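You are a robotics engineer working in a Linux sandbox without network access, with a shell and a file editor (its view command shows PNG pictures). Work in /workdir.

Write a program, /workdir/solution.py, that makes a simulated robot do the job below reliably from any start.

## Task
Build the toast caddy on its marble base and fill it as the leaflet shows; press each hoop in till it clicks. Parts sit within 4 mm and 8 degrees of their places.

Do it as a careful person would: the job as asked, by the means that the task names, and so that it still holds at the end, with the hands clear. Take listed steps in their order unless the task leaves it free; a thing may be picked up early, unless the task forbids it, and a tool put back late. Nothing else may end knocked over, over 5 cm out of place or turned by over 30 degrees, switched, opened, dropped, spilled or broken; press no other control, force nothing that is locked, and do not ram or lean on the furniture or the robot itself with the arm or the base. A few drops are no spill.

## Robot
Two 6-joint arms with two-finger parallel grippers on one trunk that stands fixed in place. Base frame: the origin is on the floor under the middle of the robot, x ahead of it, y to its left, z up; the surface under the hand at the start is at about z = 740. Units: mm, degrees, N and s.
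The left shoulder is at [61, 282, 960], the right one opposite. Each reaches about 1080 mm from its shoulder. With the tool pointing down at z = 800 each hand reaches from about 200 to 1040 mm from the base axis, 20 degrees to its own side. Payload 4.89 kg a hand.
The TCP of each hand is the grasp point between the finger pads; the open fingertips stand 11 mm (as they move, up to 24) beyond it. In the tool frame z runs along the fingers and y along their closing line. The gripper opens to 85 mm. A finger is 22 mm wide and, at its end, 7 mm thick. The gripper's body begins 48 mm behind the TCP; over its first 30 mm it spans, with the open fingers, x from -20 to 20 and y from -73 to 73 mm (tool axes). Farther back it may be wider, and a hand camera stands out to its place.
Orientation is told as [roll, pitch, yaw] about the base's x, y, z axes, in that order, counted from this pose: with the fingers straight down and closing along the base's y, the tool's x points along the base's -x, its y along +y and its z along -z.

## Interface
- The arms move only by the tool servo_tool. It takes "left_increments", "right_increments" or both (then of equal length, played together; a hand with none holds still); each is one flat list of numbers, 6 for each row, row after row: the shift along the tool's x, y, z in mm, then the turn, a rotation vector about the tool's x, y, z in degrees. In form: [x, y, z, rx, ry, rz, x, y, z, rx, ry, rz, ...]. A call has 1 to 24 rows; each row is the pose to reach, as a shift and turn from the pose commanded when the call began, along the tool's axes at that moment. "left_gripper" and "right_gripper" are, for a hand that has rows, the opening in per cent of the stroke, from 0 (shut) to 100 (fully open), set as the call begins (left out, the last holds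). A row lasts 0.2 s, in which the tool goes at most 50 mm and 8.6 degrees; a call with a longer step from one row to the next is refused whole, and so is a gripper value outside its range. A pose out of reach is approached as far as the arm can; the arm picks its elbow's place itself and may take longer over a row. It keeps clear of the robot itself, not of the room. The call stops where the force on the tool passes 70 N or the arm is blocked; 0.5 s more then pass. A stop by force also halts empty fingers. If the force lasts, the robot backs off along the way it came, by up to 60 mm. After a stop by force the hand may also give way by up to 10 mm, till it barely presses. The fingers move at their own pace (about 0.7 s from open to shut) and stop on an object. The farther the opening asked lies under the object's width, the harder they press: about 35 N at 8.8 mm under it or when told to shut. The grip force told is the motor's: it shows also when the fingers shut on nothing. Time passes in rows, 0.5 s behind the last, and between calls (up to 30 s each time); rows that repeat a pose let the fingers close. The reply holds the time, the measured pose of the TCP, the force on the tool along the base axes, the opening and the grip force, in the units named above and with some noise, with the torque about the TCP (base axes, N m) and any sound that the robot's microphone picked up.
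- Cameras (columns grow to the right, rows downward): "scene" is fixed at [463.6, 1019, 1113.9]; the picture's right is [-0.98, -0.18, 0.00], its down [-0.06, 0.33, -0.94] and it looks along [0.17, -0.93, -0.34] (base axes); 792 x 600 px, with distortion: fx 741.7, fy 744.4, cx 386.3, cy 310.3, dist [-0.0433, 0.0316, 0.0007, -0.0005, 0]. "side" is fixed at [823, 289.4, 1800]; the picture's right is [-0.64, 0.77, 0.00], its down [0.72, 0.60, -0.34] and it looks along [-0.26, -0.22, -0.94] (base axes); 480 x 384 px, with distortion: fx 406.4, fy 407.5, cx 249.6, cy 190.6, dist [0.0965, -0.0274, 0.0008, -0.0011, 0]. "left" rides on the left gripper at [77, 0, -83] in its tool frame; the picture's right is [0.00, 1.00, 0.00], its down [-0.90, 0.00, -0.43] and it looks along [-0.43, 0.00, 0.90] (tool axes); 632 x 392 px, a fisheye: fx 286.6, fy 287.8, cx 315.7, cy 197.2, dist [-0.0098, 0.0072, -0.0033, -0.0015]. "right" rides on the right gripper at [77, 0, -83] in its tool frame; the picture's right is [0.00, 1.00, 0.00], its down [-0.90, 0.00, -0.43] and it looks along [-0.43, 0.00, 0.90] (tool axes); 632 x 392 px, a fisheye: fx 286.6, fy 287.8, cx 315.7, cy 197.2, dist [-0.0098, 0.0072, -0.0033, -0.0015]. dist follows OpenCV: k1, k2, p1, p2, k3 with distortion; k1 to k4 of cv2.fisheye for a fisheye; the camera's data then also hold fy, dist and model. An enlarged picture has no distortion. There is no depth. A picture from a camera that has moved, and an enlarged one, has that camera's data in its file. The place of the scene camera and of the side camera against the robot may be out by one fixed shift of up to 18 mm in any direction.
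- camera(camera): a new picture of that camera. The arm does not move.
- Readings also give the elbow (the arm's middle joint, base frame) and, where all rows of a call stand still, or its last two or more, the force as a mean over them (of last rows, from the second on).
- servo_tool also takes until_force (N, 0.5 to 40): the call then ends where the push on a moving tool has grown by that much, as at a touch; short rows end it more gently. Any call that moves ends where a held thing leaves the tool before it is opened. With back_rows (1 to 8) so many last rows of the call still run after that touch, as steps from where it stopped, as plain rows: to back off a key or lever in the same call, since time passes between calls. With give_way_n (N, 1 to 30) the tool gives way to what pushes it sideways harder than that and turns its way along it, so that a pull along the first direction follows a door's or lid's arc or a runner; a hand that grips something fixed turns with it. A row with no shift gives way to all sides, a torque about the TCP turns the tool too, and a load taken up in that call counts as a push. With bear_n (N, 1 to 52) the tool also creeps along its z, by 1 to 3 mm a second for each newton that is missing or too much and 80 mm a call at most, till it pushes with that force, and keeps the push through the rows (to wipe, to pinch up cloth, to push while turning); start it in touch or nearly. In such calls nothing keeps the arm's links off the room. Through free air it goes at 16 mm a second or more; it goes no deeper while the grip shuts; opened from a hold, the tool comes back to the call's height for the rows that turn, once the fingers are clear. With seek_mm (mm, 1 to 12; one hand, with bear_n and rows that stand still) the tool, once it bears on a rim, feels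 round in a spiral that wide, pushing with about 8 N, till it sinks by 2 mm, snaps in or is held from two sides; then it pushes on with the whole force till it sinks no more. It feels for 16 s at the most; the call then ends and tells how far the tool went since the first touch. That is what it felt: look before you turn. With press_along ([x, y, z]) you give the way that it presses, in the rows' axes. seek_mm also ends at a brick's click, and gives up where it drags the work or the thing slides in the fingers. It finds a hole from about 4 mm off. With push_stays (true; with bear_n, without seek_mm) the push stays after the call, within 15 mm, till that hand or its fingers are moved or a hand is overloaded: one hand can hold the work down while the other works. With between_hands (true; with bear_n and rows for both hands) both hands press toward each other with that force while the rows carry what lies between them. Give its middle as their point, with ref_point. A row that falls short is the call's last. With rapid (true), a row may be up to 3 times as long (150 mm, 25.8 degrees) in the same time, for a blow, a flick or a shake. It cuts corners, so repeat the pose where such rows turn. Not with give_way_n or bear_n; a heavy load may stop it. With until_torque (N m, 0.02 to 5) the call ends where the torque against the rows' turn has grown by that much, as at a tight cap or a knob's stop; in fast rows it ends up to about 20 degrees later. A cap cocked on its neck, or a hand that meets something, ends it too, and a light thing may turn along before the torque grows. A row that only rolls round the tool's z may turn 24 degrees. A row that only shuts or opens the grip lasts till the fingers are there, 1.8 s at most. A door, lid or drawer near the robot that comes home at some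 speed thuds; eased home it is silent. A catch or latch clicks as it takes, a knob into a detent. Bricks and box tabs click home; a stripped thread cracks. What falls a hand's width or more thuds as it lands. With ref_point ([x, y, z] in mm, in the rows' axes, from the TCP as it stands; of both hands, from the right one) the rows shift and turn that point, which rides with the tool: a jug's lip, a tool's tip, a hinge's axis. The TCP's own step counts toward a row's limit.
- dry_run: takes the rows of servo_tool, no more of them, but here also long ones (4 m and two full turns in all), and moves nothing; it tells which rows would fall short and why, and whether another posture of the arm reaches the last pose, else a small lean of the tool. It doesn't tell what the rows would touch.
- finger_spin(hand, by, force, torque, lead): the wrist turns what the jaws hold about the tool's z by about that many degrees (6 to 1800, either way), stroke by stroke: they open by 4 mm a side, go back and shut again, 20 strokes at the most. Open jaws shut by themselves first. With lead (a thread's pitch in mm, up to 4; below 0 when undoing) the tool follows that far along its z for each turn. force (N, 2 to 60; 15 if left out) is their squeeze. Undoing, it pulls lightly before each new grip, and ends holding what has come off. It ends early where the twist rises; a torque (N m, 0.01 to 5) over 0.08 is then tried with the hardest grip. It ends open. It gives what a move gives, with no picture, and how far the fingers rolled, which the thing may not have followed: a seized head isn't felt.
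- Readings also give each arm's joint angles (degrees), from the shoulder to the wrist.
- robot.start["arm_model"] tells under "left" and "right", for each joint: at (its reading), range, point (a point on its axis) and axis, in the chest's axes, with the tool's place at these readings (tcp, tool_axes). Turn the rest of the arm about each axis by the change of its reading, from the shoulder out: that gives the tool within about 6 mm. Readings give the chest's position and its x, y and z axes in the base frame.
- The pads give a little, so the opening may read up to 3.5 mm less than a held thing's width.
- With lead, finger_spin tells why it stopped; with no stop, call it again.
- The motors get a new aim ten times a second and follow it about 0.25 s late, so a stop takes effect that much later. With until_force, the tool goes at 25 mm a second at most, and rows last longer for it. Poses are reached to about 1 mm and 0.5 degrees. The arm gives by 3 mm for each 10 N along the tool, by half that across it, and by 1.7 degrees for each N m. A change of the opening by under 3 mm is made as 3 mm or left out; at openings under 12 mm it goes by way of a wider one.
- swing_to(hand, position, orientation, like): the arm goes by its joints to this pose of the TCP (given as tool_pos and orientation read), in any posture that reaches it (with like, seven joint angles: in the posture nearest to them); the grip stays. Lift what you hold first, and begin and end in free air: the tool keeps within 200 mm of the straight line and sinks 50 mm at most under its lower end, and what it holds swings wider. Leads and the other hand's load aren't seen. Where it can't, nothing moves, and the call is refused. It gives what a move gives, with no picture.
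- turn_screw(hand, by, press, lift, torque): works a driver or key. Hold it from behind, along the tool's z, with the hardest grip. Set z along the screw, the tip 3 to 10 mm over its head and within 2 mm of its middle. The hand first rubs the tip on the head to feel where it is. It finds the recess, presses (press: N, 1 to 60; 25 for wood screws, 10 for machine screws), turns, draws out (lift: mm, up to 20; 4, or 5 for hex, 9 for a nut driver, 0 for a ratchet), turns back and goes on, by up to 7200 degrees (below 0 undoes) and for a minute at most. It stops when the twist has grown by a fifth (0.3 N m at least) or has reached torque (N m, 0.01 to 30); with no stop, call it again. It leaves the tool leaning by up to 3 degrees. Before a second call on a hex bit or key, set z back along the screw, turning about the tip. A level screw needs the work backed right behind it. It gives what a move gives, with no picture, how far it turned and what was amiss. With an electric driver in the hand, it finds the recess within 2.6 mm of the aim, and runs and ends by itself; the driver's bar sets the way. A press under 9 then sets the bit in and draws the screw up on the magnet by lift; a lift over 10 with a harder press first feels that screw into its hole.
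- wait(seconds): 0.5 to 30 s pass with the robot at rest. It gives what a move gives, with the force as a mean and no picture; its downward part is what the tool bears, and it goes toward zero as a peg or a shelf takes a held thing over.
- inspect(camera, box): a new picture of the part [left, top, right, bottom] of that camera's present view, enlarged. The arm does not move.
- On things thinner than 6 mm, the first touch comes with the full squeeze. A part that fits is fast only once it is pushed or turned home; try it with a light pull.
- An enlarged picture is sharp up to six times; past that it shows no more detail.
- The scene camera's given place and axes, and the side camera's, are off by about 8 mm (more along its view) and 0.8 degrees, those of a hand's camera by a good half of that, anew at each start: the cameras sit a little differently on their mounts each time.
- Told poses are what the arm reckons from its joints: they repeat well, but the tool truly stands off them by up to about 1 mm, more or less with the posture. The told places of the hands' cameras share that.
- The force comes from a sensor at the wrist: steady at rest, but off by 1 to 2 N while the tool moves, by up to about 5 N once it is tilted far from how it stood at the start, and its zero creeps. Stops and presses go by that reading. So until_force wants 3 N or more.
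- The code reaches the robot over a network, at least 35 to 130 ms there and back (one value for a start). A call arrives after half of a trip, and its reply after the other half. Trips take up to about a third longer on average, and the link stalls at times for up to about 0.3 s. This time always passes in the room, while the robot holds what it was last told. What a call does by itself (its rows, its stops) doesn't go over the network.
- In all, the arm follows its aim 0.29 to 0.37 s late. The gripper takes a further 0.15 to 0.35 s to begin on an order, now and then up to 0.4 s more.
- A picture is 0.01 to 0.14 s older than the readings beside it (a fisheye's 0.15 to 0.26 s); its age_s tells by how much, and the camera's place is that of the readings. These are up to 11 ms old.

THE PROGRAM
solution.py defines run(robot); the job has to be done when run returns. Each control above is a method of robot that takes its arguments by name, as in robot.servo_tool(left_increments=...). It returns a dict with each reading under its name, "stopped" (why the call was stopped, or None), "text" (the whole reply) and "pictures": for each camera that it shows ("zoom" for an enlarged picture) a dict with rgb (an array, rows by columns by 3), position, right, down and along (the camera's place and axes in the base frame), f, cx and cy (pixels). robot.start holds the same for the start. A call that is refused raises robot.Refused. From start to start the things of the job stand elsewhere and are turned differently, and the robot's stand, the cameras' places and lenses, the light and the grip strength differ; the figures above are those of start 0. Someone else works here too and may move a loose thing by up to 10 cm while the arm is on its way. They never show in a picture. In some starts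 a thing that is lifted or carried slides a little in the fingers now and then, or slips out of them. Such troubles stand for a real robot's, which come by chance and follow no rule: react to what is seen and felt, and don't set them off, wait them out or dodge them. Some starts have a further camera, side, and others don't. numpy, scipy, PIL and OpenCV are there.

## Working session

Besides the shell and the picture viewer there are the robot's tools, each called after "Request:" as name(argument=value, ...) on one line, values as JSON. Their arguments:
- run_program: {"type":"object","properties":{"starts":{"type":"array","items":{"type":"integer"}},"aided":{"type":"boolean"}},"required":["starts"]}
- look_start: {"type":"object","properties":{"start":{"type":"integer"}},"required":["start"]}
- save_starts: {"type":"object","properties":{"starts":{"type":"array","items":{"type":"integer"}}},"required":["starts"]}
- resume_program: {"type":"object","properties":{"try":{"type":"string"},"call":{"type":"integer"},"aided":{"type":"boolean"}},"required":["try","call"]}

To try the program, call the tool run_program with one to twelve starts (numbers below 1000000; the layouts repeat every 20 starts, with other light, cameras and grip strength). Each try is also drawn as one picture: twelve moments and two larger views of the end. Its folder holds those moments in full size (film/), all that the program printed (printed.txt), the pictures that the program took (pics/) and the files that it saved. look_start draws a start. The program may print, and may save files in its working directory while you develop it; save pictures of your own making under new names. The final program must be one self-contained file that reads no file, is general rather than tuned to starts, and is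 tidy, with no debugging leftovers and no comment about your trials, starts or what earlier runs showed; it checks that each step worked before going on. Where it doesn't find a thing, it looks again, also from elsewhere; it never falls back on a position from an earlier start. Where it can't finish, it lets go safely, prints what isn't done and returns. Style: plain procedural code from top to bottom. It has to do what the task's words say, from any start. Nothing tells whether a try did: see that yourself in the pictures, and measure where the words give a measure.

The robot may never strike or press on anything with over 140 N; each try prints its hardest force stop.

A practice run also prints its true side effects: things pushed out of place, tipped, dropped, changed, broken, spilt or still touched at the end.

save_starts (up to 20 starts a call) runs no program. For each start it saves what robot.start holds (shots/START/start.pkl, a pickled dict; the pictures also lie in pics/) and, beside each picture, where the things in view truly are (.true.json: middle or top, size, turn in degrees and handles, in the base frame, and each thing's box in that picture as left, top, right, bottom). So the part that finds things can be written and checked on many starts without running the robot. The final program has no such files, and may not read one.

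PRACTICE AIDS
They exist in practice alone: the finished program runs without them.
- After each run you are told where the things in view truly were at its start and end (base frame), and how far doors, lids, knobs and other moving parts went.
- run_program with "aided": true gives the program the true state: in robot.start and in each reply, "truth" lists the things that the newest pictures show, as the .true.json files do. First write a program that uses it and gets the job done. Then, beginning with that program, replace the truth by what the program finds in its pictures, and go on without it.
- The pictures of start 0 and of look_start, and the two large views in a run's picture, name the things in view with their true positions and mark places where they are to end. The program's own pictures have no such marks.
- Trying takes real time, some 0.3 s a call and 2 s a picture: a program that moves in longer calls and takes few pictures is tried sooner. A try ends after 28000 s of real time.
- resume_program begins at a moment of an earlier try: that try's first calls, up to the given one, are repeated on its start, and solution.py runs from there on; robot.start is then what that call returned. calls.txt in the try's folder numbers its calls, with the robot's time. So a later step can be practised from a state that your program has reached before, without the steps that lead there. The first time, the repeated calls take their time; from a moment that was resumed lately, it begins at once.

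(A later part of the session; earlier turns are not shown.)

```bash
cd /workdir && cat src/c_vision.py
```

```text
# ---------------------------------------------------------------- pictures

def camera_pose(picture):
    axes = np.column_stack([picture["right"], picture["down"], picture["along"]])
    return np.array(picture["position"], float), Rotation.from_matrix(axes).as_matrix()


def make_view(hand, picture):
    """A hand camera's picture with the pose and opening that its hand had."""
    image = cv2.GaussianBlur(picture["rgb"] * state["balance"][hand], (0, 0), 0.7)
    return dict(picture, image=image, hand=hand, tool=tool_pose(hand), opening=opening_of(hand))


def eye_pose(view):
    return compose(view["tool"], state["mount"][view["hand"]])


def project(view, points):
    x, y, z = np.moveaxis(local(eye_pose(view), points), -1, 0)
    if view.get("model") == "fisheye":
        radius = np.hypot(x, y) + 1e-9
        angle = np.minimum(np.arctan2(radius, z), 1.4)
        scale = angle * np.polyval([*view["dist"][::-1], 1], angle ** 2) / radius
    else:
        scale = 1 / np.maximum(z, 1.0)
    return np.stack([x * scale * view["f"] + view["cx"],
                     y * scale * view.get("fy", view["f"]) + view["cy"]], -1)


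def behind_gripper(view, points):
    eye = state["mount"][view["hand"]][0]
    rays = local(view["tool"], points) - eye
    tip, half = fingertip_reach(view["opening"]), view["opening"] / 2
    hidden = np.zeros(rays.shape[:-1], bool)
    for x in (19.0, 11.0, 0.0, -11.0):
        part = (x - eye[0]) / np.minimum(rays[..., 0], -1e-6)
        y, z = abs(eye[1] + part * rays[..., 1]), eye[2] + part * rays[..., 2]
        finger = (x < 19) & (z < tip + 2) & (y > half - 0.5) & (y < half + 16)
        links = (z < tip - 36) & (y < half + 36) & (y > half + (z - tip + 46) * half / 45)
        hidden |= (part < 1) & (finger | links | (z < -45) & (y < 60))
    if "load" in view:
        hidden |= np.linalg.norm(np.cross(unit(rays), view["load"] - eye), axis=-1) < 0.66 * POT_SIZE
    return hidden


def sample(view, points):
    """The colours at which a two-dimensional array of points is seen, and which of them are seen."""
    pixels = project(view, points).astype(np.float32)
    height, width = view["image"].shape[:2]
    u, v = pixels[..., 0], pixels[..., 1]
    seen = (u > 1) & (u < width - 2) & (v > 1) & (v < height - 2) & ~behind_gripper(view, points)
    if view.get("model") == "fisheye":
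        seen &= np.hypot(u - view["cx"], v - view["cy"]) < 1.08 * view["f"]
    return cv2.remap(view["image"], u, v, cv2.INTER_LINEAR, borderMode=cv2.BORDER_REPLICATE), seen


def flat_grid(low, high, z, cell):
    x, y = np.meshgrid(np.arange(low[0], high[0], cell), np.arange(low[1], high[1], cell), indexing="ij")
    return np.stack([x, y, np.full_like(x, z)], -1)


def lay_flat(views, grid):
    """The pictures laid on a level grid, each cell from the camera that is nearest above it."""
    image = np.zeros(grid.shape, np.float32)
    nearest = np.full(grid.shape[:2], np.inf)
    for view in views:
        colours, seen = sample(view, grid)
        distance = np.linalg.norm(grid - eye_pose(view)[0], axis=-1)
        better = seen & (distance < nearest)
        image[better], nearest[better] = colours[better], distance[better]
    return image, np.isfinite(nearest)


# ---------------------------------------------------------------- colours

def ratio(colours, first, second):
    return np.log((colours[..., first] + 8) / (colours[..., second] + 8))


def lightness(colours):
    return np.log(colours.mean(-1) + 8)


def warmth(colours):
    return ratio(colours, 0, 2)


def ramp(values, low, high, floor=0.0):
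    return np.clip((values - low) / (high - low), floor, 1)


def marble_likeness(colours):
    return 0.3 * lightness(colours) - abs(warmth(colours) - 0.05)


def hole_likeness(colours):
    return -colours.mean(-1) / 200


def copper_likeness(colours):
    return warmth(colours) + ratio(colours, 0, 1) - 0.5 * np.maximum(lightness(colours), 4.2)


def red_likeness(colours):
    return ramp(ratio(colours, 0, 1) + 0.6 * np.minimum(ratio(colours, 2, 1), 0), 0.15, 0.55, -0.3)


def butter_likeness(colours):
    return ramp(-ratio(colours, 2, 1) - 1.5 * abs(ratio(colours, 0, 1)), 0.08, 0.24, -0.6)


def blue_likeness(colours):
    return np.maximum(ramp(-warmth(colours), -0.1, 0.7, -0.6), butter_likeness(colours))


def butter_tone(colours):
    return ratio(colours, 1, 2) - 0.2


def jam_tone(colours):
    return ratio(colours, 0, 1) - 0.95


def toast_likeness(colours):
    return np.clip(-ratio(colours, 2, 1), -0.1, 0.7) * 1.5


# ---------------------------------------------------------------- outlines
# An outline function takes the eye's place in the part's frame. It returns groups of
# (points, outward normals across the line of sight, likeness function, kind of edge). The kind is 0 where
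# the likeness falls outwards, None where it may also rise, and for a wire its half width.

def rounded_rectangle(width, length, radius):
    corners = []
    for quarter, (x, y) in enumerate([(1, 1), (-1, 1), (-1, -1), (1, -1)]):
        angles = np.radians(90 * quarter + np.linspace(0, 90, 4))
        centre = np.array([x * (width / 2 - radius), y * (length / 2 - radius)])
        corners.append(centre + radius * np.column_stack([np.cos(angles), np.sin(angles)]))
    return np.vstack(corners)


def circle(radius, count):
    angles = np.linspace(0, 2 * np.pi, count, endpoint=False)
    return radius * np.column_stack([np.cos(angles), np.sin(angles)])


def along_polygon(corners, spacing):
    """Evenly spread points on a closed polygon, and its direction at each."""
    corners = np.pad(corners, ((0, 0), (0, 3 - corners.shape[1])))
    sides = np.roll(corners, -1, 0) - corners
    lengths = np.linalg.norm(sides, axis=1)
    ends = np.cumsum(lengths)
    stations = np.arange(spacing / 2, ends[-1], spacing)
    side = np.searchsorted(ends, stations)
    directions = unit(sides)[side]
    return corners[side] + directions * (stations - ends[side] + lengths[side])[:, None], directions


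def across_sight(points, directions, outward, eye):
    normals = unit(np.cross(directions, points - eye))
    return normals * np.sign(np.sum(normals * outward, axis=1))[:, None]


def prism_silhouette(corners, bottom, top, eye, spacing):
    """The silhouette of a counter-clockwise polygon drawn out along z."""
    rim, directions = along_polygon(corners, spacing)
    outward = np.cross(directions, UP)
    facing = np.sum(outward * (eye - rim), axis=1) > 0
    points, normals = [], []
    for z, side in ((top, 1), (bottom, -1)):
        edge = facing != ((eye[2] - z) * side > 0)
        points.append(rim[edge] + z * UP)
        normals.append(across_sight(points[-1], directions[edge], outward[edge] + side * UP, eye))
    sides = np.roll(corners, -1, 0) - corners
    side_normals = unit(np.column_stack([sides[:, 1], -sides[:, 0]]))
    side_facing = np.sum(side_normals * (eye[:2] - corners), axis=1) > 0
    heights = np.linspace(bottom, top, max(int((top - bottom) / spacing), 3) + 2)[1:-1]
    for i in np.flatnonzero(side_facing != np.roll(side_facing, 1)):
        points.append(np.column_stack([np.tile(corners[i], (len(heights), 1)), heights]))
        normals.append(across_sight(points[-1], UP, np.append(side_normals[i] + side_normals[i - 1], 0), eye))
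    return np.vstack(points), np.vstack(normals)


def hole_places(slot):
    y = (slot - 2) * HOOP_PITCH
    return np.array([(-HOOP_SPAN / 2, y, 0), (HOOP_SPAN / 2, y, 0)])


def rings(centres, radius, spacing, eye):
    """Points on level circles, and their normals."""
    ring, directions = along_polygon(circle(radius, 72), spacing)
    points = (np.asarray(centres, float)[:, None] + ring).reshape(-1, 3)
    repeats = (len(centres), 1)
    return points, across_sight(points, np.tile(directions, repeats), np.tile(ring, repeats), eye)


def above(outline, level):
    """The outline of a part that is hidden below this level."""
    return lambda eye: [(points[points[:, 2] > level], normals[points[:, 2] > level], *rest)
                        for points, normals, *rest in outline(eye)]


def base_outline(eye):
    """The frame is in the middle of the top face."""
    width, length, height = BASE_SIZE
    wells = [(0, -WELL_OFFSET, -1.5), (0, WELL_OFFSET, -1.5)]
    groups = [(*prism_silhouette(rounded_rectangle(width, length, 15), -height, 0, eye, 5), marble_likeness, 0),
              (*rings(wells, WELL_RADIUS, 4, eye), lightness, None)]
    taken = [part.get("slot") for part in state["done"]]
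    free = [hole_places(slot) - 1.4 * UP for slot in range(5) if slot not in taken]
    if free:
        groups.append((*rings(np.vstack(free), HOLE_RADIUS, np.pi * HOLE_RADIUS / 6, eye), hole_likeness, 0))
    return groups


def stand_outline(eye):
    """The frame is in the middle of the top face."""
    width, length, height = STAND_SIZE
    return [(*prism_silhouette(rounded_rectangle(width, length, 5), -height, 0, eye, 5), warmth, 0)]


def hoop_line():
    """Points along the middle of the wire. The frame is between the feet, x along the bar, z up."""
    bar = HOOP_HEIGHT - WIRE / 2
    angles = np.radians(np.arange(0, 90, 9))
    half = [(HOOP_SPAN / 2, z) for z in np.arange(2, bar - HOOP_BEND - 1, 2.5)]
    half += list(np.array([HOOP_SPAN / 2, bar]) + HOOP_BEND * (np.column_stack([np.cos(angles), np.sin(angles)]) - 1))
    half += [(x, bar) for x in np.arange(HOOP_SPAN / 2 - HOOP_BEND, 1, -2.5)]
    return np.array([(x, 0, z) for x, z in half] + [(-x, 0, z) for x, z in half[::-1]])


def wire_points(hoops):
    return np.reshape([placed(pose, hoop_line()) for pose in hoops], (-1, 3))


def hoop_outline(eye):
    line = hoop_line()
    groups = [(line, unit(np.cross(np.gradient(line, axis=0), line - eye)), copper_likeness, WIRE / 2)]
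    for x in (-HOOP_SPAN / 2, HOOP_SPAN / 2):
        foot = np.array([x, 0, 0.5])
        away = unit((foot - eye) * [1, 1, 0]) * (1 if eye[2] < 0 else -1)
        outward = np.array([yawed(angle) @ away for angle in np.linspace(-30, 30, 7)])
        points = foot + outward * WIRE / 2
        groups.append((points, across_sight(points, np.cross(UP, outward), outward - UP, eye), copper_likeness, 0))
    return groups


def toast_outline(eye):
    """The frame is in the middle of the cut edge, x away from the tail, z up."""
    axes = np.array([[1, 0, 0], [0, 0, 1], [0, -1, 0]], float)
    half = TOAST_THICKNESS / 2
    points, normals = prism_silhouette(TOAST_PROFILE, -half, half, axes @ eye, 2.5)
    return [(points @ axes, normals @ axes, toast_likeness, 0)]


def pot_outline(eye, likeness, filling):
    """The frame is in the pot's middle, z towards its mouth; the bottom is chamfered.
    `filling` is the likeness that tells the inside from the rim."""
    half = POT_SIZE / 2
    rims = np.vstack([np.column_stack([circle(radius, 60), np.full(60, z)])
                      for radius, z in ((half, half), (half, POT_CHAMFER - half), (half - POT_CHAMFER, -half))])
    rays = (rims - eye) @ frame_along(unit(-eye))
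    hull = cv2.convexHull((1000 * rays[:, :2] / rays[:, 2:]).astype(np.float32), returnPoints=False)[:, 0]
    points, directions = along_polygon(rims[hull], 2.5)
    groups = [(points, across_sight(points, directions, points, eye), likeness, 0)]
    if eye[2] > half + 0.2 * np.linalg.norm(eye):
        groups.append((*rings([half * UP], MOUTH_RADIUS, 2, eye), filling, 0))
    return groups


# ---------------------------------------------------------------- fitting outlines to edges

EDGE_STEP = 0.15


def edge_table(outline, pose, view, reach):
    """For each visible point of the outline, how strong an edge lies at each offset along its normal."""
    eye = eye_pose(view)[0]
    count = int(reach / EDGE_STEP)
    all_points, all_normals, tables = [], [], []
    for points, normals, likeness, half_width in outline(local(pose, eye)):
        if not len(points):
            continue
        points, normals = placed(pose, points), normals @ pose[1].T
        margin = int(round((half_width or 0) / EDGE_STEP))
        offsets = np.arange(-count - margin - 8, count + margin + 9) * EDGE_STEP
        colours, seen = sample(view, points[:, None] + offsets[:, None] * normals[:, None])
        pixel = np.linalg.norm(pose[0] - eye) / view["f"]
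        blur = max(pixel, 0.25) / EDGE_STEP
        fall = -gaussian_filter1d(likeness(colours), blur, axis=1, order=1) * 3.2 * blur
        fall = np.where(seen, fall, 0)[:, 8:-8]
        if half_width is None:
            fall = abs(fall)
        elif half_width:
            outer, inner = np.maximum(fall[:, 2 * margin:], 0), np.maximum(-fall[:, :-2 * margin], 0)
            fall = np.sqrt(outer * inner)
        visible = seen[:, len(offsets) // 2]
        all_points.append(points[visible])
        all_normals.append(normals[visible])
        tables.append(np.maximum(fall[visible], 0))
    return np.vstack(all_points), np.vstack(all_normals), np.vstack(tables)


def motion_rows(points, normals, frame):
    """How far each point goes along its normal for a shift (mm) and turn (degrees) of the frame."""
    return np.hstack([normals @ frame[1], np.radians(np.cross(points - frame[0], normals) @ frame[1])])


def nudged(pose, change):
    return compose(pose, (change[:3], turn(change[3:])))


def strongest_edges(table):
    middle = table.shape[1] // 2
    offsets = np.arange(table.shape[1]) - middle
    best = np.argmax(np.sqrt(table) * (1 - 0.4 * (offsets / middle) ** 2), axis=1)
    strength = table[np.arange(len(table)), best]
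    return offsets[best] * EDGE_STEP, ramp(strength, 0.03, 0.15) * (abs(offsets[best]) < middle)


def robust_solve(rows, offsets, weights, spread, drift, scale):
    """Least squares that ignores stray edges and keeps drift + result within about the spread of zero."""
    stiffness = (scale / np.maximum(spread, 1e-3)) ** 2
    change = np.zeros(rows.shape[1])
    for _ in range(6):
        trust = weights / (1 + ((offsets - rows @ change) / scale) ** 2) ** 2
        change = np.linalg.solve(rows.T @ (rows * trust[:, None]) + np.diag(stiffness),
                                 rows.T @ (trust * offsets) - stiffness * drift)
    return change


def search_edges(rows, table, spread):
    """The change of pose, within about the spread, that puts the most points on edges."""
    random = np.random.default_rng(0)
    middle = table.shape[1] // 2
    kept = np.zeros((1, 6))
    for shrink, slack in ((1.0, 1.2), (0.4, 0.7), (0.15, 0.4)):
        merit = maximum_filter1d(np.sqrt(np.minimum(table, 0.5)), 2 * int(slack / EDGE_STEP) + 1, axis=1)
        merit[:, [0, -1]] = 0
        changes = np.vstack([kept, kept[random.integers(len(kept), size=1500)]
                             + random.normal(size=(1500, 6)) * spread * shrink])
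        columns = np.clip(np.rint(changes @ rows.T / EDGE_STEP).astype(int) + middle, 0, 2 * middle)
        score = merit[np.arange(len(table)), columns].mean(1)
        score *= 1 - 0.004 * np.sum((changes / np.maximum(spread, 1e-3)) ** 2, axis=1)
        kept = changes[np.argsort(-score)[:15]]
< truncated lines 347-353 >
...the outline that lies on edges."""
    spread, pivot = np.array(spread, float), np.array(pivot, float)
    frame, drift, support = shifted(pose, pivot), np.zeros(6), 0.0
    for reach in (2.5 * max(spread[:3].max(), 0.7 * spread[3:].max()) + 2, 2.0, 1.2, 1.0):
        parts = [edge_table(outline, shifted(frame, -pivot), view, reach) for view in views]
        points, normals, table = (np.vstack(column) for column in zip(*parts))
        if len(points) < 12:
            return pose, 0.0
        rows = motion_rows(points, normals, frame)
        if reach > 2.0:
            change = search_edges(rows, table, spread)
        else:
            offsets, weights = strongest_edges(table)
            change = robust_solve(rows, offsets, weights, spread, drift, reach / 2.5)
            support = np.mean(weights * (abs(offsets - rows @ change) < 0.7))
        frame, drift = nudged(frame, change), drift + change
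    return shifted(frame, -pivot), support


def fit_or_widen(outline, pose, views, spread, pivot=(0, 0, 0)):
    """Like `fit`, but searches farther afield if the result is poor."""
    result = fit(outline, pose, views, spread, pivot)
    if result[1] > 0.62:
        return result
    return max(result, fit(outline, pose, views, 2.5 * np.array(spread), pivot), key=lambda fitted: fitted[1])


def calibrate(hand, base, views, base_spread):
    """Finds the camera's true place on its hand together with the base's pose, from views of the base."""
    spread = np.array([*base_spread, 4, 4, 4, 0.6, 0.6, 0.6])
    poses = [fit(base_outline, base, [view], (5, 5, 4, 0.7, 0.7, 1.5)) for view in views]
    marks = box_corners((-40, -90, 0), (40, 90, 0))[::2]
    sightings = [(view, local(eye_pose(view), placed(pose, marks))) for view, (pose, support) in zip(views, poses)
                 if support > 0.45]
    if len(sightings) < 3:
        return base, 0.0
    drift, support = np.zeros(12), 0.0
    for reach in (None, None, None, 1.5, 1.0, 1.0):
        rows, offsets, weights = [], [], []
        for view, seen_marks in sightings:
            eye = eye_pose(view)
            if reach is None:
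                points = np.repeat(placed(base, marks), 2, axis=0)
                sight = np.repeat(unit(seen_marks @ eye[1].T), 2, axis=0)
                normals = unit(np.cross(sight, np.tile(eye[1].T[:2], (len(marks), 1))))
                found, weight = np.sum((eye[0] - points) * normals, axis=1), np.full(len(points), 30.0)
            else:
                points, normals, table = edge_table(base_outline, base, view, reach)
                found, weight = strongest_edges(table)
            rows.append(np.hstack([motion_rows(points, normals, base), -motion_rows(points, normals, eye)]))
            offsets.append(found)
            weights.append(weight)
        rows, offsets, weights = np.vstack(rows), np.concatenate(offsets), np.concatenate(weights)
        scale = 0.6 if reach else 20.0
        change = robust_solve(rows, offsets, weights * (0.04 if reach else scale ** 2 / 60), spread, drift, scale)
        base, state["mount"][hand] = nudged(base, change[:6]), nudged(state["mount"][hand], change[6:])
        drift += change
        support = np.mean(weights * (abs(offsets - rows @ change) < 0.7))
    return base, support


# ---------------------------------------------------------------- finding parts roughly

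def patch(low, high, spacing=2.0):
    return flat_grid(low, high, 0, spacing)[..., :2].reshape(-1, 2) + spacing / 2


def border(width, length, inner, outer):
    points = patch((-width / 2 - outer, -length / 2 - outer), (width / 2 + outer, length / 2 + outer))
    return points[(abs(points[:, 0]) > width / 2 + inner) | (abs(points[:, 1]) > length / 2 + inner)]


def peaks(scores, grid, count, apart):
    """The highest scores that lie apart from each other, with their cells."""
    for _ in range(count):
        at = np.unravel_index(np.argmax(scores), scores.shape)
        yield scores[at], at
        scores = np.where(np.linalg.norm(grid - grid[at], axis=-1) < apart, -np.inf, scores)


def match_plan(grid, layers, yaws, count=1):
    """Where on the grid a plan fits best. A layer is (feature image, points of the plan, weight);
    the score is the weighted sum of each feature's mean at its points. Returns [(score, pose)]."""
    cell = grid[1, 0, 0] - grid[0, 0, 0]
    best, best_yaw = np.full(grid.shape[:2], -np.inf), np.zeros(grid.shape[:2])
    for yaw in yaws:
        score = 0
        for feature, points, weight in layers:
            cells = np.rint(points @ yawed(yaw)[:2, :2].T / cell).astype(int)
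            half = abs(cells).max(0)
            kernel = np.zeros(2 * half + 1, np.float32)
            np.add.at(kernel, tuple((cells + half).T), weight / len(points))
            score = score + cv2.filter2D(feature.astype(np.float32), -1, kernel, borderType=cv2.BORDER_CONSTANT)
        best_yaw[score > best] = yaw
        best = np.maximum(best, score)
    return [(score, (grid[at].copy(), yawed(best_yaw[at]))) for score, at in peaks(best, grid, count, 15)]


def table_grid(z, cell):
    return flat_grid((250, -700), (980, 720), z, cell)


def spot_base(views):
    """Likely poses of the marble base: a pale, colourless slab with ten dark holes."""
    width, length, height = BASE_SIZE
    grid = table_grid(state["table"] + height, 2.0)
    image, seen = lay_flat(views, grid)
    light = lightness(image)
    pale = seen * ramp(abs(warmth(image) - 0.05), 0.35, 0.1) * ramp(light - np.median(light[seen]), -0.6, -0.1)
    dots = cv2.morphologyEx(light, cv2.MORPH_BLACKHAT, np.ones((7, 7), np.uint8))
    dots = cv2.dilate(seen * ramp(dots, 0.1, 0.5).astype(np.float32), np.ones((3, 3), np.uint8))
    holes = np.vstack([hole_places(slot) for slot in range(5)])[:, :2]
    layers = [(pale, patch((-width / 2, -length / 2), (width / 2, length / 2)), 1.0),
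              (pale, border(width, length, 6, 22), -1.0),
              (dots, holes, 0.6), (dots, holes[:-2] + [0, HOOP_PITCH / 2], -0.4)]
    return [pose for _, pose in match_plan(grid, layers, np.arange(-88, 92, 4), 3)]


def spot_stand(views):
    """The likely pose of the hoops' wooden stand on its black board."""
    width, length, height = STAND_SIZE
    grid = table_grid(state["table"] + BOARD_SIZE[2] + height, 3.0)
    image, seen = lay_flat(views, grid)
    light = lightness(image)
    wood = seen * ramp(warmth(image), 0.15, 0.45)
    black = seen * (1 - wood) * ramp(light - np.median(light[seen]), -0.2, -0.6)
    layers = [(wood, patch((-width / 2, -length / 2), (width / 2, length / 2)), 1.0),
              (black, border(width, length, 4, 22), 1.0)]
    return match_plan(grid, layers, np.arange(-88, 92, 4))[0]


def spot_rack(views):
    """The likely pose of the blue cooling board, at the middle of its top."""
    grid = table_grid(state["table"] + BOARD_SIZE[2], 3.0)
    image, seen = lay_flat(views, grid)
    light = lightness(image)
    blue = seen * ramp(-warmth(image), 0.0, 0.2) * ramp(light - np.median(light[seen]), -0.9, -0.6)
    layers = [(blue, border(240, 240, 0, 28), 1.0), (blue, border(300, 300, 2, 24), -1.0)]
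    return match_plan(grid, layers, np.arange(-44, 46, 2))[0]


def sight_lines(view, pixels):
    """The directions in which the pixels look."""
    flat = (np.asarray(pixels, float) - [view["cx"], view["cy"]]) / [view["f"], view.get("fy", view["f"])]
    if view.get("model") == "fisheye":
        radius = np.linalg.norm(flat, axis=-1, keepdims=True) + 1e-9
        angle = radius / np.polyval([*view["dist"][::-1], 1], radius ** 2)
        flat = flat * np.tan(np.minimum(angle, 1.4)) / radius
    return unit(np.column_stack([flat, np.ones(len(flat))])) @ eye_pose(view)[1].T


def pot_blobs(view, likeness, z):
    """Patches of the pot's colour as (merit, place at the height z, convex outline in pixels), the best first."""
    strength = likeness(view["image"])
    eye = eye_pose(view)[0]
    blobs = []
    gap = np.ones((int(view["f"] / 120) * 2 + 1,) * 2, np.uint8)
    for level in (0.3, 0.55, 0.8):
        mask = cv2.morphologyEx((strength > level).astype(np.uint8), cv2.MORPH_CLOSE, gap)
        for contour in cv2.findContours(mask, cv2.RETR_EXTERNAL, cv2.CHAIN_APPROX_SIMPLE)[0]:
            hull = cv2.convexHull(contour)[:, 0].astype(np.float32)
            if cv2.contourArea(hull) < 60:
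                continue
            lines = sight_lines(view, hull)
            middle = unit(lines.max(0) + lines.min(0))
            distance = (z - eye[2]) / min(middle[2], -0.05)
            place = eye + distance * middle
            across = distance * (lines / (lines @ middle)[:, None]) @ frame_along(middle)[:, :2]
            short, long = sorted(cv2.minAreaRect(across.astype(np.float32))[1])
            inside = cv2.fillConvexPoly(np.zeros_like(mask), hull.astype(np.int32), 1) > 0
            shape = np.exp(-4 * (np.log(short / 46 + 1e-6) ** 2 + np.log(long / 58 + 1e-6) ** 2))
            if shape > 0.1 and on_table(place):
                blobs.append((shape * strength[inside].mean(), place, hull))
    return sorted(blobs, key=lambda blob: -blob[0])


def solve_pot(views, likeness, near):
    """The poses of a pot-sized cylinder whose silhouettes best match the coloured patches in the views.
    Each side of a silhouette gives a plane that touches the cylinder; for a given axis they fix its middle."""
    normals, levels = [], []
    for view in views:
        blobs = [blob for blob in pot_blobs(view, likeness, near[2]) if np.linalg.norm(blob[1] - near) < 45]
        if not blobs:
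            return []
        lines = sight_lines(view, blobs[0][2])
        frame = frame_along(unit(lines.mean(0)))
        flat = lines @ frame
        directions = circle(1, 48)
        extents = (flat[:, :2] / flat[:, 2:] @ directions.T).max(0)
        normals.append(unit(np.column_stack([directions, -extents])) @ frame.T)
        levels.append(normals[-1] @ eye_pose(view)[0])
    normals, levels = np.vstack(normals), np.concatenate(levels)
    axes = unit(np.random.default_rng(0).normal(size=(4000, 3)))
    cosines = abs(axes @ normals.T)
    targets = levels - POT_SIZE / 2 * (cosines + np.sqrt(1 - cosines ** 2))
    weights = np.ones_like(targets)
    for _ in range(4):
        matrices = np.einsum("kn,ni,nj->kij", weights, normals, normals)
        middles = np.linalg.solve(matrices, ((weights * targets) @ normals)[..., None])[..., 0]
        weights = 1 / (1 + (middles @ normals.T - targets) ** 2)
    merits, poses = weights.mean(1), []
    while len(poses) < 4 and merits.max() > 0.75 * weights.mean(1).max():
        best = np.argmax(merits)
        poses.append((middles[best], frame_along(axes[best])))
        merits[abs(axes @ axes[best]) > 0.88] = 0
    return poses


def wire_strength(image, width):
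    """For eight directions, how much each pixel looks like the middle of a copper wire so many pixels wide."""
    feature = copper_likeness(cv2.GaussianBlur(image, (0, 0), width / 6))
    reach = int(2 * width)
    u, v = np.mgrid[-reach:reach + 1, -reach:reach + 1] / width
    strengths = []
    for cosine, sine in circle(1, 16)[:8]:
        bands = [np.exp(-((v * cosine - u * sine - side) / 0.35) ** 2 - (u * cosine + v * sine) ** 2)
                 for side in (-0.95, 0, 0.95)]
        left, middle, right = (cv2.filter2D(feature, -1, band / band.sum()) for band in bands)
        strengths.append(middle - np.maximum(left, right))
    return np.sqrt(ramp(np.array(strengths), 0.01, 0.25))


def spot_hoops(view, known):
    """Places, with their merits, where a hoop may lie that is not among the known ones."""
    cell, margin = 1.5, 32
    grid = table_grid(state["table"] + 12, cell)
    image, seen = lay_flat([view], grid)
    free = (seen & on_table(grid)).astype(np.uint8)
    eye = eye_pose(view)[0]
    for point in wire_points(known):
        shadow = eye + (point - eye) * (grid[0, 0, 2] - eye[2]) / (point[2] - eye[2])
        cv2.circle(free, np.rint((shadow - grid[0, 0])[1::-1] / cell).astype(int).tolist(), 3, 0, -1)
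    wire = free * wire_strength(image, WIRE / cell)
    wire = maximum_filter(wire, (1, 3, 3)) - 2 * np.array([cv2.blur(layer, (25, 25)) for layer in wire])
    wire = np.pad(wire, ((0, 0), (margin, margin), (margin, margin)))
    best = np.zeros(free.shape)
    for yaw in range(0, 360, 8):
        plan = (hoop_line()[::2, [0, 2, 1]] - [0, HOOP_HEIGHT / 2, 0]) @ yawed(yaw).T
        directions = np.rint(heading(np.gradient(plan, axis=0).T) / 22.5).astype(int) % 8
        cells = np.rint(plan / cell).astype(int) + margin
        best = np.maximum(best, sum(wire[direction, i:i + len(best), j:j + best.shape[1]]
                                    for direction, (i, j, _) in zip(directions, cells)) / len(plan))
    return [(merit, grid[at]) for merit, at in peaks(best, grid, 2, 60)]


def triangle_frames(corners):
    x = unit(corners[:, 1] - corners[:, 0])
    z = unit(np.cross(x, corners[:, 2] - corners[:, 0]))
    return np.stack([x, np.cross(z, x), z], -1)


def triangle_sides(corners):
    return np.linalg.norm(corners - np.roll(corners, 1, axis=1), axis=-1)


def plump(triangles):
    """The triangles that are large and not slender."""
    area = np.linalg.norm(np.cross(triangles[:, 1] - triangles[:, 0], triangles[:, 2] - triangles[:, 0]), axis=1) / 2
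    return triangles[(triangle_sides(triangles).min(1) > 20) & (area > 150)]


def solve_hoop(views, near, known):
    """Poses of a hoop that run through places where all views show wire, the best first.
    Each guess lays three points of the hoop on three such places that are as far apart."""
    cell = 2.0
    grids = np.stack([flat_grid(near - 70, near + 70, state["table"] + z, cell) for z in np.arange(-2, 110, cell)], 2)
    places = grids.reshape(len(grids), -1, 3)
    strengths = []
    for view in views:
        width = WIRE * view["f"] / np.linalg.norm(near - eye_pose(view)[0])
        strength, seen = sample(dict(view, image=wire_strength(view["image"], width).max(0)), places)
        strengths.append((strength * seen).reshape(grids.shape[:3]))
    volume = np.sort(strengths, axis=0)[:2].mean(0)
    if known:
        volume[cKDTree(wire_points(known)).query(grids, distance_upper_bound=5.0)[0] < 5.0] = 0
    cloud = grids.reshape(-1, 3)[np.argsort(-volume.ravel())[:700]]
    random, line = np.random.default_rng(0), hoop_line()
    models, triangles = (plump(points[random.integers(len(points), size=(50000, 3))]) for points in (line, cloud))
    models = models[cKDTree(triangle_sides(models)).query(triangle_sides(triangles))[1]]
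    rotations = triangle_frames(triangles) @ triangle_frames(models).transpose(0, 2, 1)
    positions = triangles.mean(1) - np.einsum("nij,nj->ni", rotations, models.mean(1))
    points = positions[:, None] + line[::2] @ rotations.transpose(0, 2, 1)
    merits = map_coordinates(volume, np.moveaxis(points - grids[0, 0, 0], -1, 0) / cell, order=1).mean(1)
    return [(positions[i], rotations[i]) for i in np.argsort(-merits)[:4]]
```

```bash
cd /workdir && cat src/x_debug.py build.sh dev/sub.py dev/margins.py; ls; ls tries 2>/dev/null | tail -5
```

```text
# ================================================================ DEBUG ONLY
import pickle, sys, traceback, time
_D = dict(log=None, views=[], fits=[], truth={}, lasttruth=[])
def _ps(p): return '%s %s' % (np.round(p[0], 1).tolist(), Rotation.from_matrix(p[1]).as_euler('xyz', degrees=True).round(1).tolist())
def _log(*a):
    _D['log'].write('%6.1f #%d ' % (state.get('reply', {}).get('clock', 0), _D.get('n', 0)) + ' '.join(str(x) for x in a) + '\n'); _D['log'].flush()
_print = print
def print(*a):
    _log('PRINT', *a); _print('%.0f' % state['reply']['clock'], *a)
_command = command
def command(control, **k):
    r = _command(control, **k); _D['n'] = _D.get('n', 0) + 1
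    if 'truth' in r: _D['lasttruth'] = r['truth']
    if control == 'servo_tool':
        for h in HANDS:
            if h + '_increments' in k:
                _log('  servo', h, len(k[h + '_increments']) // 6, {q: round(v, 1) for q, v in k.items() if 'incr' not in q and not isinstance(v, list)}, r[h + '_tool_pos'], r[h + '_orientation'], 'F', r[h + '_wrist_force'], 'w', r[h + '_width'], r[h + '_gripper_force'], (r['stopped'] or '')[:110], r.get('heard', ''), r['text'][:300].replace('\n', ' ') if 'short' in r['text'] else '')
    return r
_make_view = make_view
def make_view(hand, picture):
    v = _make_view(hand, picture); v['id'] = len(_D['views'])
    q = {k: x for k, x in v.items() if k not in ('image', 'rgb')}
    q.update(jpg=cv2.imencode('.jpg', v['rgb'], [cv2.IMWRITE_JPEG_QUALITY, 97, cv2.IMWRITE_JPEG_SAMPLING_FACTOR, cv2.IMWRITE_JPEG_SAMPLING_FACTOR_444])[1], truth=_D['lasttruth'], by=[f.name for f in traceback.extract_stack()[-6:-1]], clock=state['reply']['clock'], call=_D.get('n', 0))
    _D['views'].append(q); return v
_above = above
def above(outline, level):
    f = _above(outline, level); f.inner = (outline, level); return f
def _oname(o):
    if hasattr(o, 'inner'): n, k = _oname(o.inner[0]); return n, dict(k, above=o.inner[1])
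    if isinstance(o, partial): return o.func.__name__, {k: (v.__name__ if callable(v) else v) for k, v in o.keywords.items()}
    return o.__name__, {}
def _near(name, pose):
    key, off = {'hoop': ('hoop', 33.2), 'toast': ('toast', 38), 'pot': ('pot', 0), 'base': ('marble', -11)}.get(name.split('_')[0], (None, 0))
    c = placed(pose, (0, 0, off)); L = [t for t in _D['lasttruth'] if key and key in t['name']]
    if not L: return ''
    t = min(L, key=lambda t: np.linalg.norm(c - t['centre']))
    return 'ERR %s true yaw %s tilt %s' % ((c - t['centre']).round(1).tolist(), t.get('yaw'), t.get('tilt'))
_fit = fit
def fit(outline, pose, views, spread, pivot=(0, 0, 0), **k):
    p, s = _fit(outline, pose, views, spread, pivot, **k); by = traceback.extract_stack()[-2].name
    d = compose(inverse(pose), p); n = _oname(outline)
    _log('FIT%d' % len(_D['fits']), by, n[0], [v['id'] for v in views], 'sup %.2f' % s, _ps(p), 'delta', _ps(d), _near(n[0], p))
    _D['fits'].append(dict(by=by, outline=n, guess=pose, views=[(v['id'], v['tool']) for v in views], load=[v.get('load') for v in views], spread=spread, pivot=pivot, pose=p, support=s, hoops={q['slot'] for q in state['done'] if 'slot' in q}, mount=dict(state['mount']), clock=state['reply']['clock']))
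    return p, s
def _traced(f):
    def g(*a, **k):
        _log('>', f.__name__, [x['name'] if isinstance(x, dict) and 'name' in x else x for x in a if isinstance(x, (str, float, int)) or isinstance(x, dict) and 'name' in x]); return f(*a, **k)
    return g
for _n in 'calibrate_camera pick hand_over put_in line_up press_hoop pose_in_seat recover examine_pot examine_hoop find_base install set_down withdraw'.split():
    if _n in globals(): globals()[_n] = _traced(globals()[_n])
_choose = choose_grip
def choose_grip(part, poses):
    t0 = time.process_time(); r = _choose(part, poses); hand, pose, tool, opening = r
    others = [q for q in poses if np.linalg.norm(q[0] - pose[0]) > 1]
    _log('GRIP', len(poses), hand, _ps(pose), 'tool', tool[0].round(1), 'yaw/tilt', np.round(np.hstack(yaw_and_tilt(tool[1]))), 'open', opening, 'clear %.1f' % clearance(tool, opening, fingertip_reach(part['width']), surroundings(pose[0], others, [])), 'cpu %.1f' % (time.process_time() - t0))
    return r
_run = run
def run(robot):
    _D.update(log=open('log.txt', 'w'), views=[], fits=[], n=0, ends=[])
    t0, c0 = time.time(), time.process_time()
    try: _run(robot)
    except Exception:
        _log(traceback.format_exc()); _print(traceback.format_exc()[-900:])
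    finally:
        _log('END', 'real %.0f s cpu %.0f s' % (time.time() - t0, time.process_time() - c0)); pickle.dump(dict(views=_D['views'], fits=_D['fits'], ends=_D['ends'], state={k: v for k, v in state.items() if k in ('mount', 'balance', 'table', 'base', 'stand', 'rack', 'lens')}), open('log.pkl', 'wb'))
#!/bin/bash
# build.sh [final]
cd /workdir; if [ "$1" = final ]; then cat src/[a-w]*.py > solution.py; else cat src/[a-z]*.py > solution.py; fi; python3 -m py_compile solution.py && wc -l solution.py
def sub(p,*pairs):
    s=open(p).read()
    for a,b in pairs:
        assert s.count(a)==1,(p,a,s.count(a)); s=s.replace(a,b)
    open(p,'w').write(s)
import sys,glob,re,collections,numpy as np
S=collections.defaultdict(list); 
for run in sorted(sum([glob.glob('/workdir/runs/'+a+'*') for a in sys.argv[1:]],[])):
    L=open(run+'/log.txt').read().split('\n'); ctx=''; snaps=0; F=0; thuds=0; slides=[]
    for l in L:
        m=re.search(r'> (\w+)',l)
        if m and m.group(1) in('line_up','pose_in_seat','pick','install','calibrate_camera','hand_over'): ctx=m.group(1)
        m=re.search(r'FIT(\d+) (\w+) (\w+)_outline \S.*?sup (\S+)',l)
        if m:
            e=re.search(r'ERR \[(.*?)\]',l); e=np.linalg.norm(eval(e.group(1))) if e else 0
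            S[(m.group(2)+('/'+ctx if m.group(2)=='fit_or_widen' else ''),m.group(3))].append((float(m.group(4)),e,run[-3:],m.group(1)))
            if m.group(2)=='fit_or_widen' and ctx=='line_up':
                d=re.search(r'delta \[(.*?)\] \[(.*?)\]',l); a=np.linalg.norm(eval(d.group(1))); b=np.linalg.norm(eval(d.group(2)))
                if a>4 or b>5: slides.append((m.group(3),round(a,1),round(b,1)))
        m=re.search(r'servo .* F \[(.*?)\]',l)
        if m: F=max(F,np.linalg.norm(eval(m.group(1)))); snaps+=('snap' in l or 'click' in l); thuds+='thud' in l
    print(run[-12:],'snaps',snaps,'thuds',thuds,'maxF %.0f'%F,'slides',slides,L[-2][-24:])
for k,v in sorted(S.items()):
    v.sort(); s=np.array([x[0] for x in v]); good=[x for x in v if x[0]>0.6]
    print('%-34s %-6s n=%3d'%(*k,len(v)),'low',[(x[0],x[2],x[3]) for x in v[:3]],'med %.2f'%np.median(s),'maxerr',max([(round(x[1],1),x[2],x[3]) for x in good] or [0]))
__pycache__
build.sh
dev
leaf.py
m.py
pics
runs
shots
solution.py
src
start0
summ.py
summ.txt
v
```

```bash
cd /workdir && ls runs | tail -12; d=$(ls -d runs/029*114*); grep -n "FIT\|PRINT\|> " $d/log.txt | head -60 | cut -c1-230
```

```text
028_start108
028_start109
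029_start110
029_start111
029_start112
029_start113
029_start114
029_start115
029_start116
029_start117
029_start118
029_start119
1:   0.0 #0 > calibrate_camera ['right']
2:   0.0 #0 > find_base ['right']
6:  12.1 #5 FIT0 find_base base_outline [3] sup 0.16 [692.7, -652.8, 764.7] [-0.0, -0.2, 90.2] delta [5.0, 3.5, 2.7] [-0.0, -0.2, 2.2] ERR [-51.3, -690.8, 2.7] true yaw 4.0 tilt 0
8:  13.6 #7 FIT1 find_base base_outline [4] sup 0.16 [681.3, -652.5, 762.1] [-0.0, -0.2, 90.3] delta [5.6, -3.1, 0.1] [-0.0, -0.2, 2.3] ERR [-62.7, -690.5, 0.1] true yaw 4.0 tilt 0
11:  24.3 #11 FIT2 find_base base_outline [6] sup 0.23 [685.2, 33.8, 756.9] [0.1, -0.0, 4.5] delta [3.4, 3.5, -5.1] [0.1, -0.0, 0.5] ERR [-58.8, -4.2, -5.1] true yaw 4.0 tilt 0
13:  29.2 #13 FIT3 find_base base_outline [7] sup 0.05 [291.9, -588.8, 762.4] [0.0, 0.0, 2.5] delta [-4.1, 1.2, 0.4] [0.0, 0.0, 2.5] ERR [-452.1, -626.8, 0.4] true yaw 4.0 tilt 0
15:  33.8 #15 FIT4 find_base base_outline [8] sup 0.12 [297.8, -148.1, 763.1] [0.0, -0.0, 0.3] delta [1.8, -0.1, 1.1] [0.0, -0.0, 0.3] ERR [-446.2, -186.1, 1.1] true yaw 4.0 tilt 0
18:  41.5 #19 FIT5 find_base base_outline [10] sup 1.00 [745.3, 38.3, 756.9] [0.2, -0.5, 4.5] delta [5.2, -2.0, -5.1] [0.2, -0.5, 0.5] ERR [1.4, 0.4, -5.1] true yaw 4.0 tilt 0
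22:  51.8 #25 FIT6 calibrate base_outline [10] sup 1.00 [745.3, 38.3, 757.0] [0.2, -0.6, 4.5] delta [-0.0, 0.0, -5.0] [0.2, -0.6, 0.0] ERR [1.4, 0.4, -5.0] true yaw 4.0 tilt 0
23:  51.8 #25 FIT7 calibrate base_outline [11] sup 1.00 [744.8, 36.0, 757.0] [-0.1, -0.7, 4.6] delta [-0.7, -2.3, -5.0] [-0.1, -0.7, 0.1] ERR [0.9, -2.0, -5.0] true yaw 4.0 tilt 0
24:  51.8 #25 FIT8 calibrate base_outline [12] sup 1.00 [746.3, 37.9, 757.3] [0.1, -0.6, 4.5] delta [0.9, -0.5, -4.7] [0.1, -0.6, -0.0] ERR [2.4, -0.0, -4.7] true yaw 4.0 tilt 0
25:  51.8 #25 FIT9 calibrate base_outline [13] sup 0.97 [744.2, 41.2, 759.0] [0.2, -0.2, 4.5] delta [-0.9, 2.9, -3.0] [0.2, -0.2, 0.0] ERR [0.3, 3.2, -3.0] true yaw 4.0 tilt 0
26:  51.8 #25 > calibrate_camera ['left']
27:  51.8 #25 > find_base ['left']
30:  59.6 #28 FIT10 find_base base_outline [14] sup 1.00 [744.7, 35.7, 766.9] [-0.5, -0.3, 4.3] delta [0.6, -2.1, 5.0] [-0.5, -0.3, -0.1] ERR [0.8, -2.4, 4.9] true yaw 4.0 tilt 0
34:  70.1 #34 FIT11 calibrate base_outline [14] sup 1.00 [744.7, 35.8, 766.9] [-0.6, -0.4, 4.3] delta [-0.0, 0.0, 5.0] [-0.6, -0.4, 0.0] ERR [0.8, -2.3, 4.9] true yaw 4.0 tilt 0
35:  70.1 #34 FIT12 calibrate base_outline [15] sup 0.99 [745.1, 37.7, 766.4] [0.1, -0.8, 4.3] delta [0.5, 1.9, 4.6] [0.1, -0.8, -0.0] ERR [1.3, -0.3, 4.5] true yaw 4.0 tilt 0
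36:  70.1 #34 FIT13 calibrate base_outline [16] sup 1.00 [743.8, 36.3, 766.2] [-0.6, -0.7, 4.2] delta [-0.9, 0.6, 4.3] [-0.6, -0.7, -0.1] ERR [-0.1, -1.8, 4.2] true yaw 4.0 tilt 0
37:  70.1 #34 FIT14 calibrate base_outline [17] sup 0.99 [741.2, 36.6, 767.1] [-0.4, 0.1, 4.1] delta [-3.4, 1.2, 5.2] [-0.4, 0.1, -0.2] ERR [-2.8, -1.4, 5.1] true yaw 4.0 tilt 0
38:  70.1 #34 > install ['hoop 1']
41:  76.3 #38 FIT15 hoops_in_stand stand_outline [19] sup 0.91 [677.5, 328.3, 764.2] [0.0, -0.0, 0.0] delta [7.5, -1.2, 0.0] [0.0, -0.0, -4.0] 
42:  76.3 #38 FIT16 hoops_in_stand hoop_outline [19] sup 0.95 [677.1, 228.7, 750.2] [-0.8, -0.1, -0.3] delta [-0.5, 0.3, -0.0] [-0.8, -0.1, -0.3] ERR [0.0, 0.1, 0.4] true yaw 0.0 tilt 0
43:  76.3 #38 FIT17 hoops_in_stand hoop_outline [19] sup 0.76 [677.3, 278.6, 750.2] [-0.3, 0.0, -0.6] delta [-0.3, 0.3, -0.0] [-0.3, 0.0, -0.6] ERR [-0.7, -0.2, 0.4] true yaw 0.0 tilt 0
44:  76.3 #38 FIT18 hoops_in_stand hoop_outline [19] sup 0.90 [677.7, 328.2, 750.2] [-0.4, 0.1, -0.2] delta [0.1, -0.1, -0.0] [-0.4, 0.1, -0.2] ERR [-0.3, -0.5, 0.4] true yaw 0.0 tilt 0
45:  76.3 #38 FIT19 hoops_in_stand hoop_outline [19] sup 0.94 [677.5, 377.8, 750.2] [-0.6, 0.1, 0.1] delta [-0.0, -0.6, -0.1] [-0.6, 0.1, 0.1] ERR [-0.4, -0.9, 0.4] true yaw 0.0 tilt 0
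46:  76.3 #38 FIT20 hoops_in_stand hoop_outline [19] sup 1.00 [677.8, 427.9, 750.2] [0.2, -0.0, 0.3] delta [0.3, -0.5, -0.0] [0.2, -0.0, 0.3] ERR [-0.2, -1.2, 0.4] true yaw 0.0 tilt 0
60: 122.0 #63 > examine_hoop []
64: 134.2 #69 FIT21 examine_hoop hoop_outline [32, 33, 34] sup 0.19 [745.9, 18.5, 758.8] [84.7, 0.4, 0.7] delta [1.1, -2.1, 6.3] [-4.5, -1.3, 1.7] ERR [69.3, -243.5, -21.2] true yaw 0.0 tilt 0
65: 134.2 #69 FIT22 examine_hoop hoop_outline [32, 33, 34] sup 0.27 [745.1, 16.0, 759.2] [85.9, 0.2, 4.4] delta [-0.8, 0.2, 2.6] [1.2, 3.7, 0.6] ERR [70.7, -246.1, -21.5] true yaw 0.0 tilt 0
66: 134.2 #69 FIT23 examine_hoop hoop_outline [32, 33, 34] sup 0.11 [744.1, 27.6, 760.5] [90.2, 0.2, 4.6] delta [3.1, 0.3, 0.3] [0.2, -2.0, -0.2] ERR [69.7, -234.5, -22.6] true yaw 0.0 tilt 0
67: 134.2 #69 FIT24 examine_hoop hoop_outline [32, 33, 34] sup 0.11 [744.2, 27.3, 760.3] [90.0, 0.2, 4.5] delta [0.1, -0.2, 0.3] [-0.3, -0.2, -0.0] ERR [69.8, -234.8, -22.6] true yaw 0.0 tilt 0
68: 134.2 #69 FIT25 examine_hoop hoop_outline [32, 33, 34] sup 0.08 [742.7, 24.5, 761.2] [90.4, 0.6, 6.9] delta [1.8, 1.0, -0.7] [0.4, -0.8, -0.6] ERR [69.6, -237.4, -22.0] true yaw 0.0 tilt 0
69: 134.2 #69 FIT26 examine_hoop hoop_outline [32, 33, 34] sup 0.08 [739.9, 20.2, 760.4] [90.1, 1.6, 13.6] delta [-3.3, -0.8, 4.0] [-0.5, 6.7, -1.1] ERR [70.7, -241.1, -22.7] true yaw 0.0 tilt 0
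70: 134.2 #69 FIT27 examine_hoop hoop_outline [32, 33, 34] sup 0.23 [745.6, 17.3, 759.3] [86.2, -0.0, 2.1] delta [0.1, -3.0, 7.3] [-3.8, 0.9, 0.0] ERR [69.8, -244.8, -21.5] true yaw 0.0 tilt 0
71: 134.2 #69 FIT28 examine_hoop hoop_outline [32, 33, 34] sup 0.27 [745.0, 15.9, 759.2] [86.4, 0.1, 4.5] delta [-0.6, -0.2, 1.4] [0.3, 2.4, 0.1] ERR [70.6, -246.1, -21.7] true yaw 0.0 tilt 0
72: 134.2 #69 > examine_hoop []
77: 150.9 #76 FIT29 examine_hoop hoop_outline [35, 36, 37] sup 0.28 [743.5, 35.4, 760.6] [-88.8, 0.1, 4.3] delta [-1.0, 1.7, 3.3] [1.2, 3.8, 0.1] ERR [64.0, -160.5, -21.7] true yaw 0.0 tilt 0
78: 150.9 #76 FIT30 examine_hoop hoop_outline [35, 36, 37] sup 0.29 [743.6, 35.4, 760.6] [-89.4, 0.1, 4.2] delta [0.1, -0.1, 0.0] [-0.6, 0.1, -0.0] ERR [64.1, -160.5, -22.0] true yaw 0.0 tilt 0
79: 150.9 #76 FIT31 examine_hoop hoop_outline [35, 36, 37] sup 0.33 [739.9, 87.5, 759.7] [-88.5, 0.0, -175.8] delta [-1.7, 1.6, 2.9] [1.3, 3.0, -1.8] ERR [65.3, -174.6, -22.4] true yaw 0.0 tilt 0
80: 150.9 #76 FIT32 examine_hoop hoop_outline [35, 36, 37] sup 0.33 [739.8, 87.5, 759.7] [-88.3, 0.0, -175.8] delta [0.1, 0.0, 0.0] [0.1, 0.0, -0.0] ERR [65.3, -174.6, -22.4] true yaw 0.0 tilt 0
81: 150.9 #76 FIT33 examine_hoop hoop_outline [35, 36, 37] sup 0.32 [739.9, 87.5, 759.7] [88.6, -0.1, 4.2] delta [0.7, -0.5, 3.8] [-1.4, -1.0, 0.1] ERR [65.4, -174.6, -22.5] true yaw 0.0 tilt 0
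82: 150.9 #76 FIT34 examine_hoop hoop_outline [35, 36, 37] sup 0.33 [739.8, 87.5, 759.7] [88.2, -0.0, 4.2] delta [-0.1, -0.0, 0.0] [-0.4, -0.0, -0.1] ERR [65.3, -174.6, -22.3] true yaw 0.0 tilt 0
83: 150.9 #76 FIT35 examine_hoop hoop_outline [35, 36, 37] sup 0.29 [743.7, 35.4, 760.7] [-90.1, 0.0, 4.2] delta [0.2, -0.5, 1.0] [-0.1, 0.1, 0.0] ERR [64.2, -160.5, -22.4] true yaw 0.0 tilt 0
84: 150.9 #76 FIT36 examine_hoop hoop_outline [35, 36, 37] sup 0.29 [743.7, 35.4, 760.7] [-90.0, 0.1, 4.2] delta [-0.0, 0.0, -0.0] [0.1, 0.0, 0.1] ERR [64.2, -160.5, -22.3] true yaw 0.0 tilt 0
85: 150.9 #76 > examine_hoop []
90: 167.3 #83 FIT37 examine_hoop hoop_outline [38, 39, 40] sup 0.21 [743.3, 38.4, 763.0] [93.6, -0.3, -176.1] delta [-0.8, 0.5, -5.6] [-0.2, 0.1, -1.6] ERR [64.0, -157.6, -22.0] true yaw 0.0 tilt 0
91: 167.3 #83 FIT38 examine_hoop hoop_outline [38, 39, 40] sup 0.26 [743.6, 35.6, 759.6] [88.7, -0.5, -176.3] delta [-0.1, -3.6, -2.5] [-4.8, -0.2, 0.2] ERR [64.5, -160.2, -22.6] true yaw 0.0 tilt 0
92: 167.3 #83 FIT39 examine_hoop hoop_outline [38, 39, 40] sup 0.19 [742.8, 40.2, 764.9] [-94.8, 0.2, 3.5] delta [0.5, -2.7, -4.1] [-4.8, -0.2, 0.2] ERR [63.7, -155.8, -20.8] true yaw 0.0 tilt 0
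93: 167.3 #83 FIT40 examine_hoop hoop_outline [38, 39, 40] sup 0.21 [743.3, 38.2, 762.8] [-93.1, 0.3, 3.9] delta [0.4, 2.3, -1.9] [1.7, -0.4, 0.1] ERR [64.1, -157.8, -22.0] true yaw 0.0 tilt 0
94: 167.3 #83 FIT41 examine_hoop hoop_outline [38, 39, 40] sup 0.26 [743.6, 35.5, 759.3] [87.4, -0.3, -176.0] delta [-0.3, 0.9, -3.4] [1.8, -0.9, 0.5] ERR [64.3, -160.5, -22.2] true yaw 0.0 tilt 0
95: 167.3 #83 FIT42 examine_hoop hoop_outline [38, 39, 40] sup 0.26 [743.8, 35.1, 758.9] [87.2, 0.4, -175.5] delta [-0.2, -0.4, -0.4] [-0.2, 0.6, -0.7] ERR [64.2, -160.8, -22.5] true yaw 0.0 tilt 0
96: 167.3 #83 FIT43 examine_hoop hoop_outline [38, 39, 40] sup 0.11 [743.1, 46.2, 760.5] [90.8, 0.9, -175.5] delta [1.3, 0.9, -0.3] [0.1, -4.1, 1.5] ERR [63.5, -149.7, -23.0] true yaw 0.0 tilt 0
97: 167.3 #83 FIT44 examine_hoop hoop_outline [38, 39, 40] sup 0.11 [743.1, 45.9, 760.6] [90.6, 0.4, -175.6] delta [0.0, 0.1, -0.3] [-0.2, -0.1, 0.5] ERR [63.5, -150.0, -22.7] true yaw 0.0 tilt 0
98: 167.3 #83 > examine_hoop []
103: 183.5 #90 FIT45 examine_hoop hoop_outline [41, 42, 43] sup 0.70 [677.3, 278.9, 750.0] [0.1, -0.5, 179.7] delta [1.4, 0.5, 2.2] [0.1, -2.3, -0.3] ERR [-0.4, -0.0, 0.2] true yaw 0.0 tilt 0
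104: 183.5 #90 FIT46 examine_hoop hoop_outline [41, 42, 43] sup 0.69 [677.3, 278.9, 750.0] [0.1, -0.5, 179.7] delta [-0.0, -0.0, 0.0] [-0.0, 0.0, -0.0] ERR [-0.4, -0.0, 0.2] true yaw 0.0 tilt 0
105: 183.5 #90 FIT47 examine_hoop hoop_outline [41, 42, 43] sup 0.70 [677.4, 278.9, 750.0] [-0.1, 0.4, -0.3] delta [-0.2, -0.4, 0.1] [-0.1, 0.4, -0.3] ERR [-0.4, -0.0, 0.2] true yaw 0.0 tilt 0
106: 183.5 #90 FIT48 examine_hoop hoop_outline [41, 42, 43] sup 0.70 [677.2, 278.9, 750.0] [-0.1, 0.6, -0.3] delta [-0.1, -0.0, 0.0] [-0.0, 0.2, -0.0] ERR [-0.4, -0.1, 0.2] true yaw 0.0 tilt 0
107: 183.5 #90 FIT49 examine_hoop hoop_outline [41, 42, 43] sup 0.70 [677.4, 278.8, 750.0] [0.2, -0.4, 179.7] delta [-0.0, 0.6, 0.3] [0.2, -0.4, -0.3] ERR [-0.4, -0.1, 0.2] true yaw 0.0 tilt 0
108: 183.5 #90 FIT50 examine_hoop hoop_outline [41, 42, 43] sup 0.70 [677.3, 278.9, 750.0] [0.1, -0.5, 179.7] delta [0.1, -0.1, 0.0] [-0.1, -0.2, -0.0] ERR [-0.4, -0.0, 0.2] true yaw 0.0 tilt 0
```

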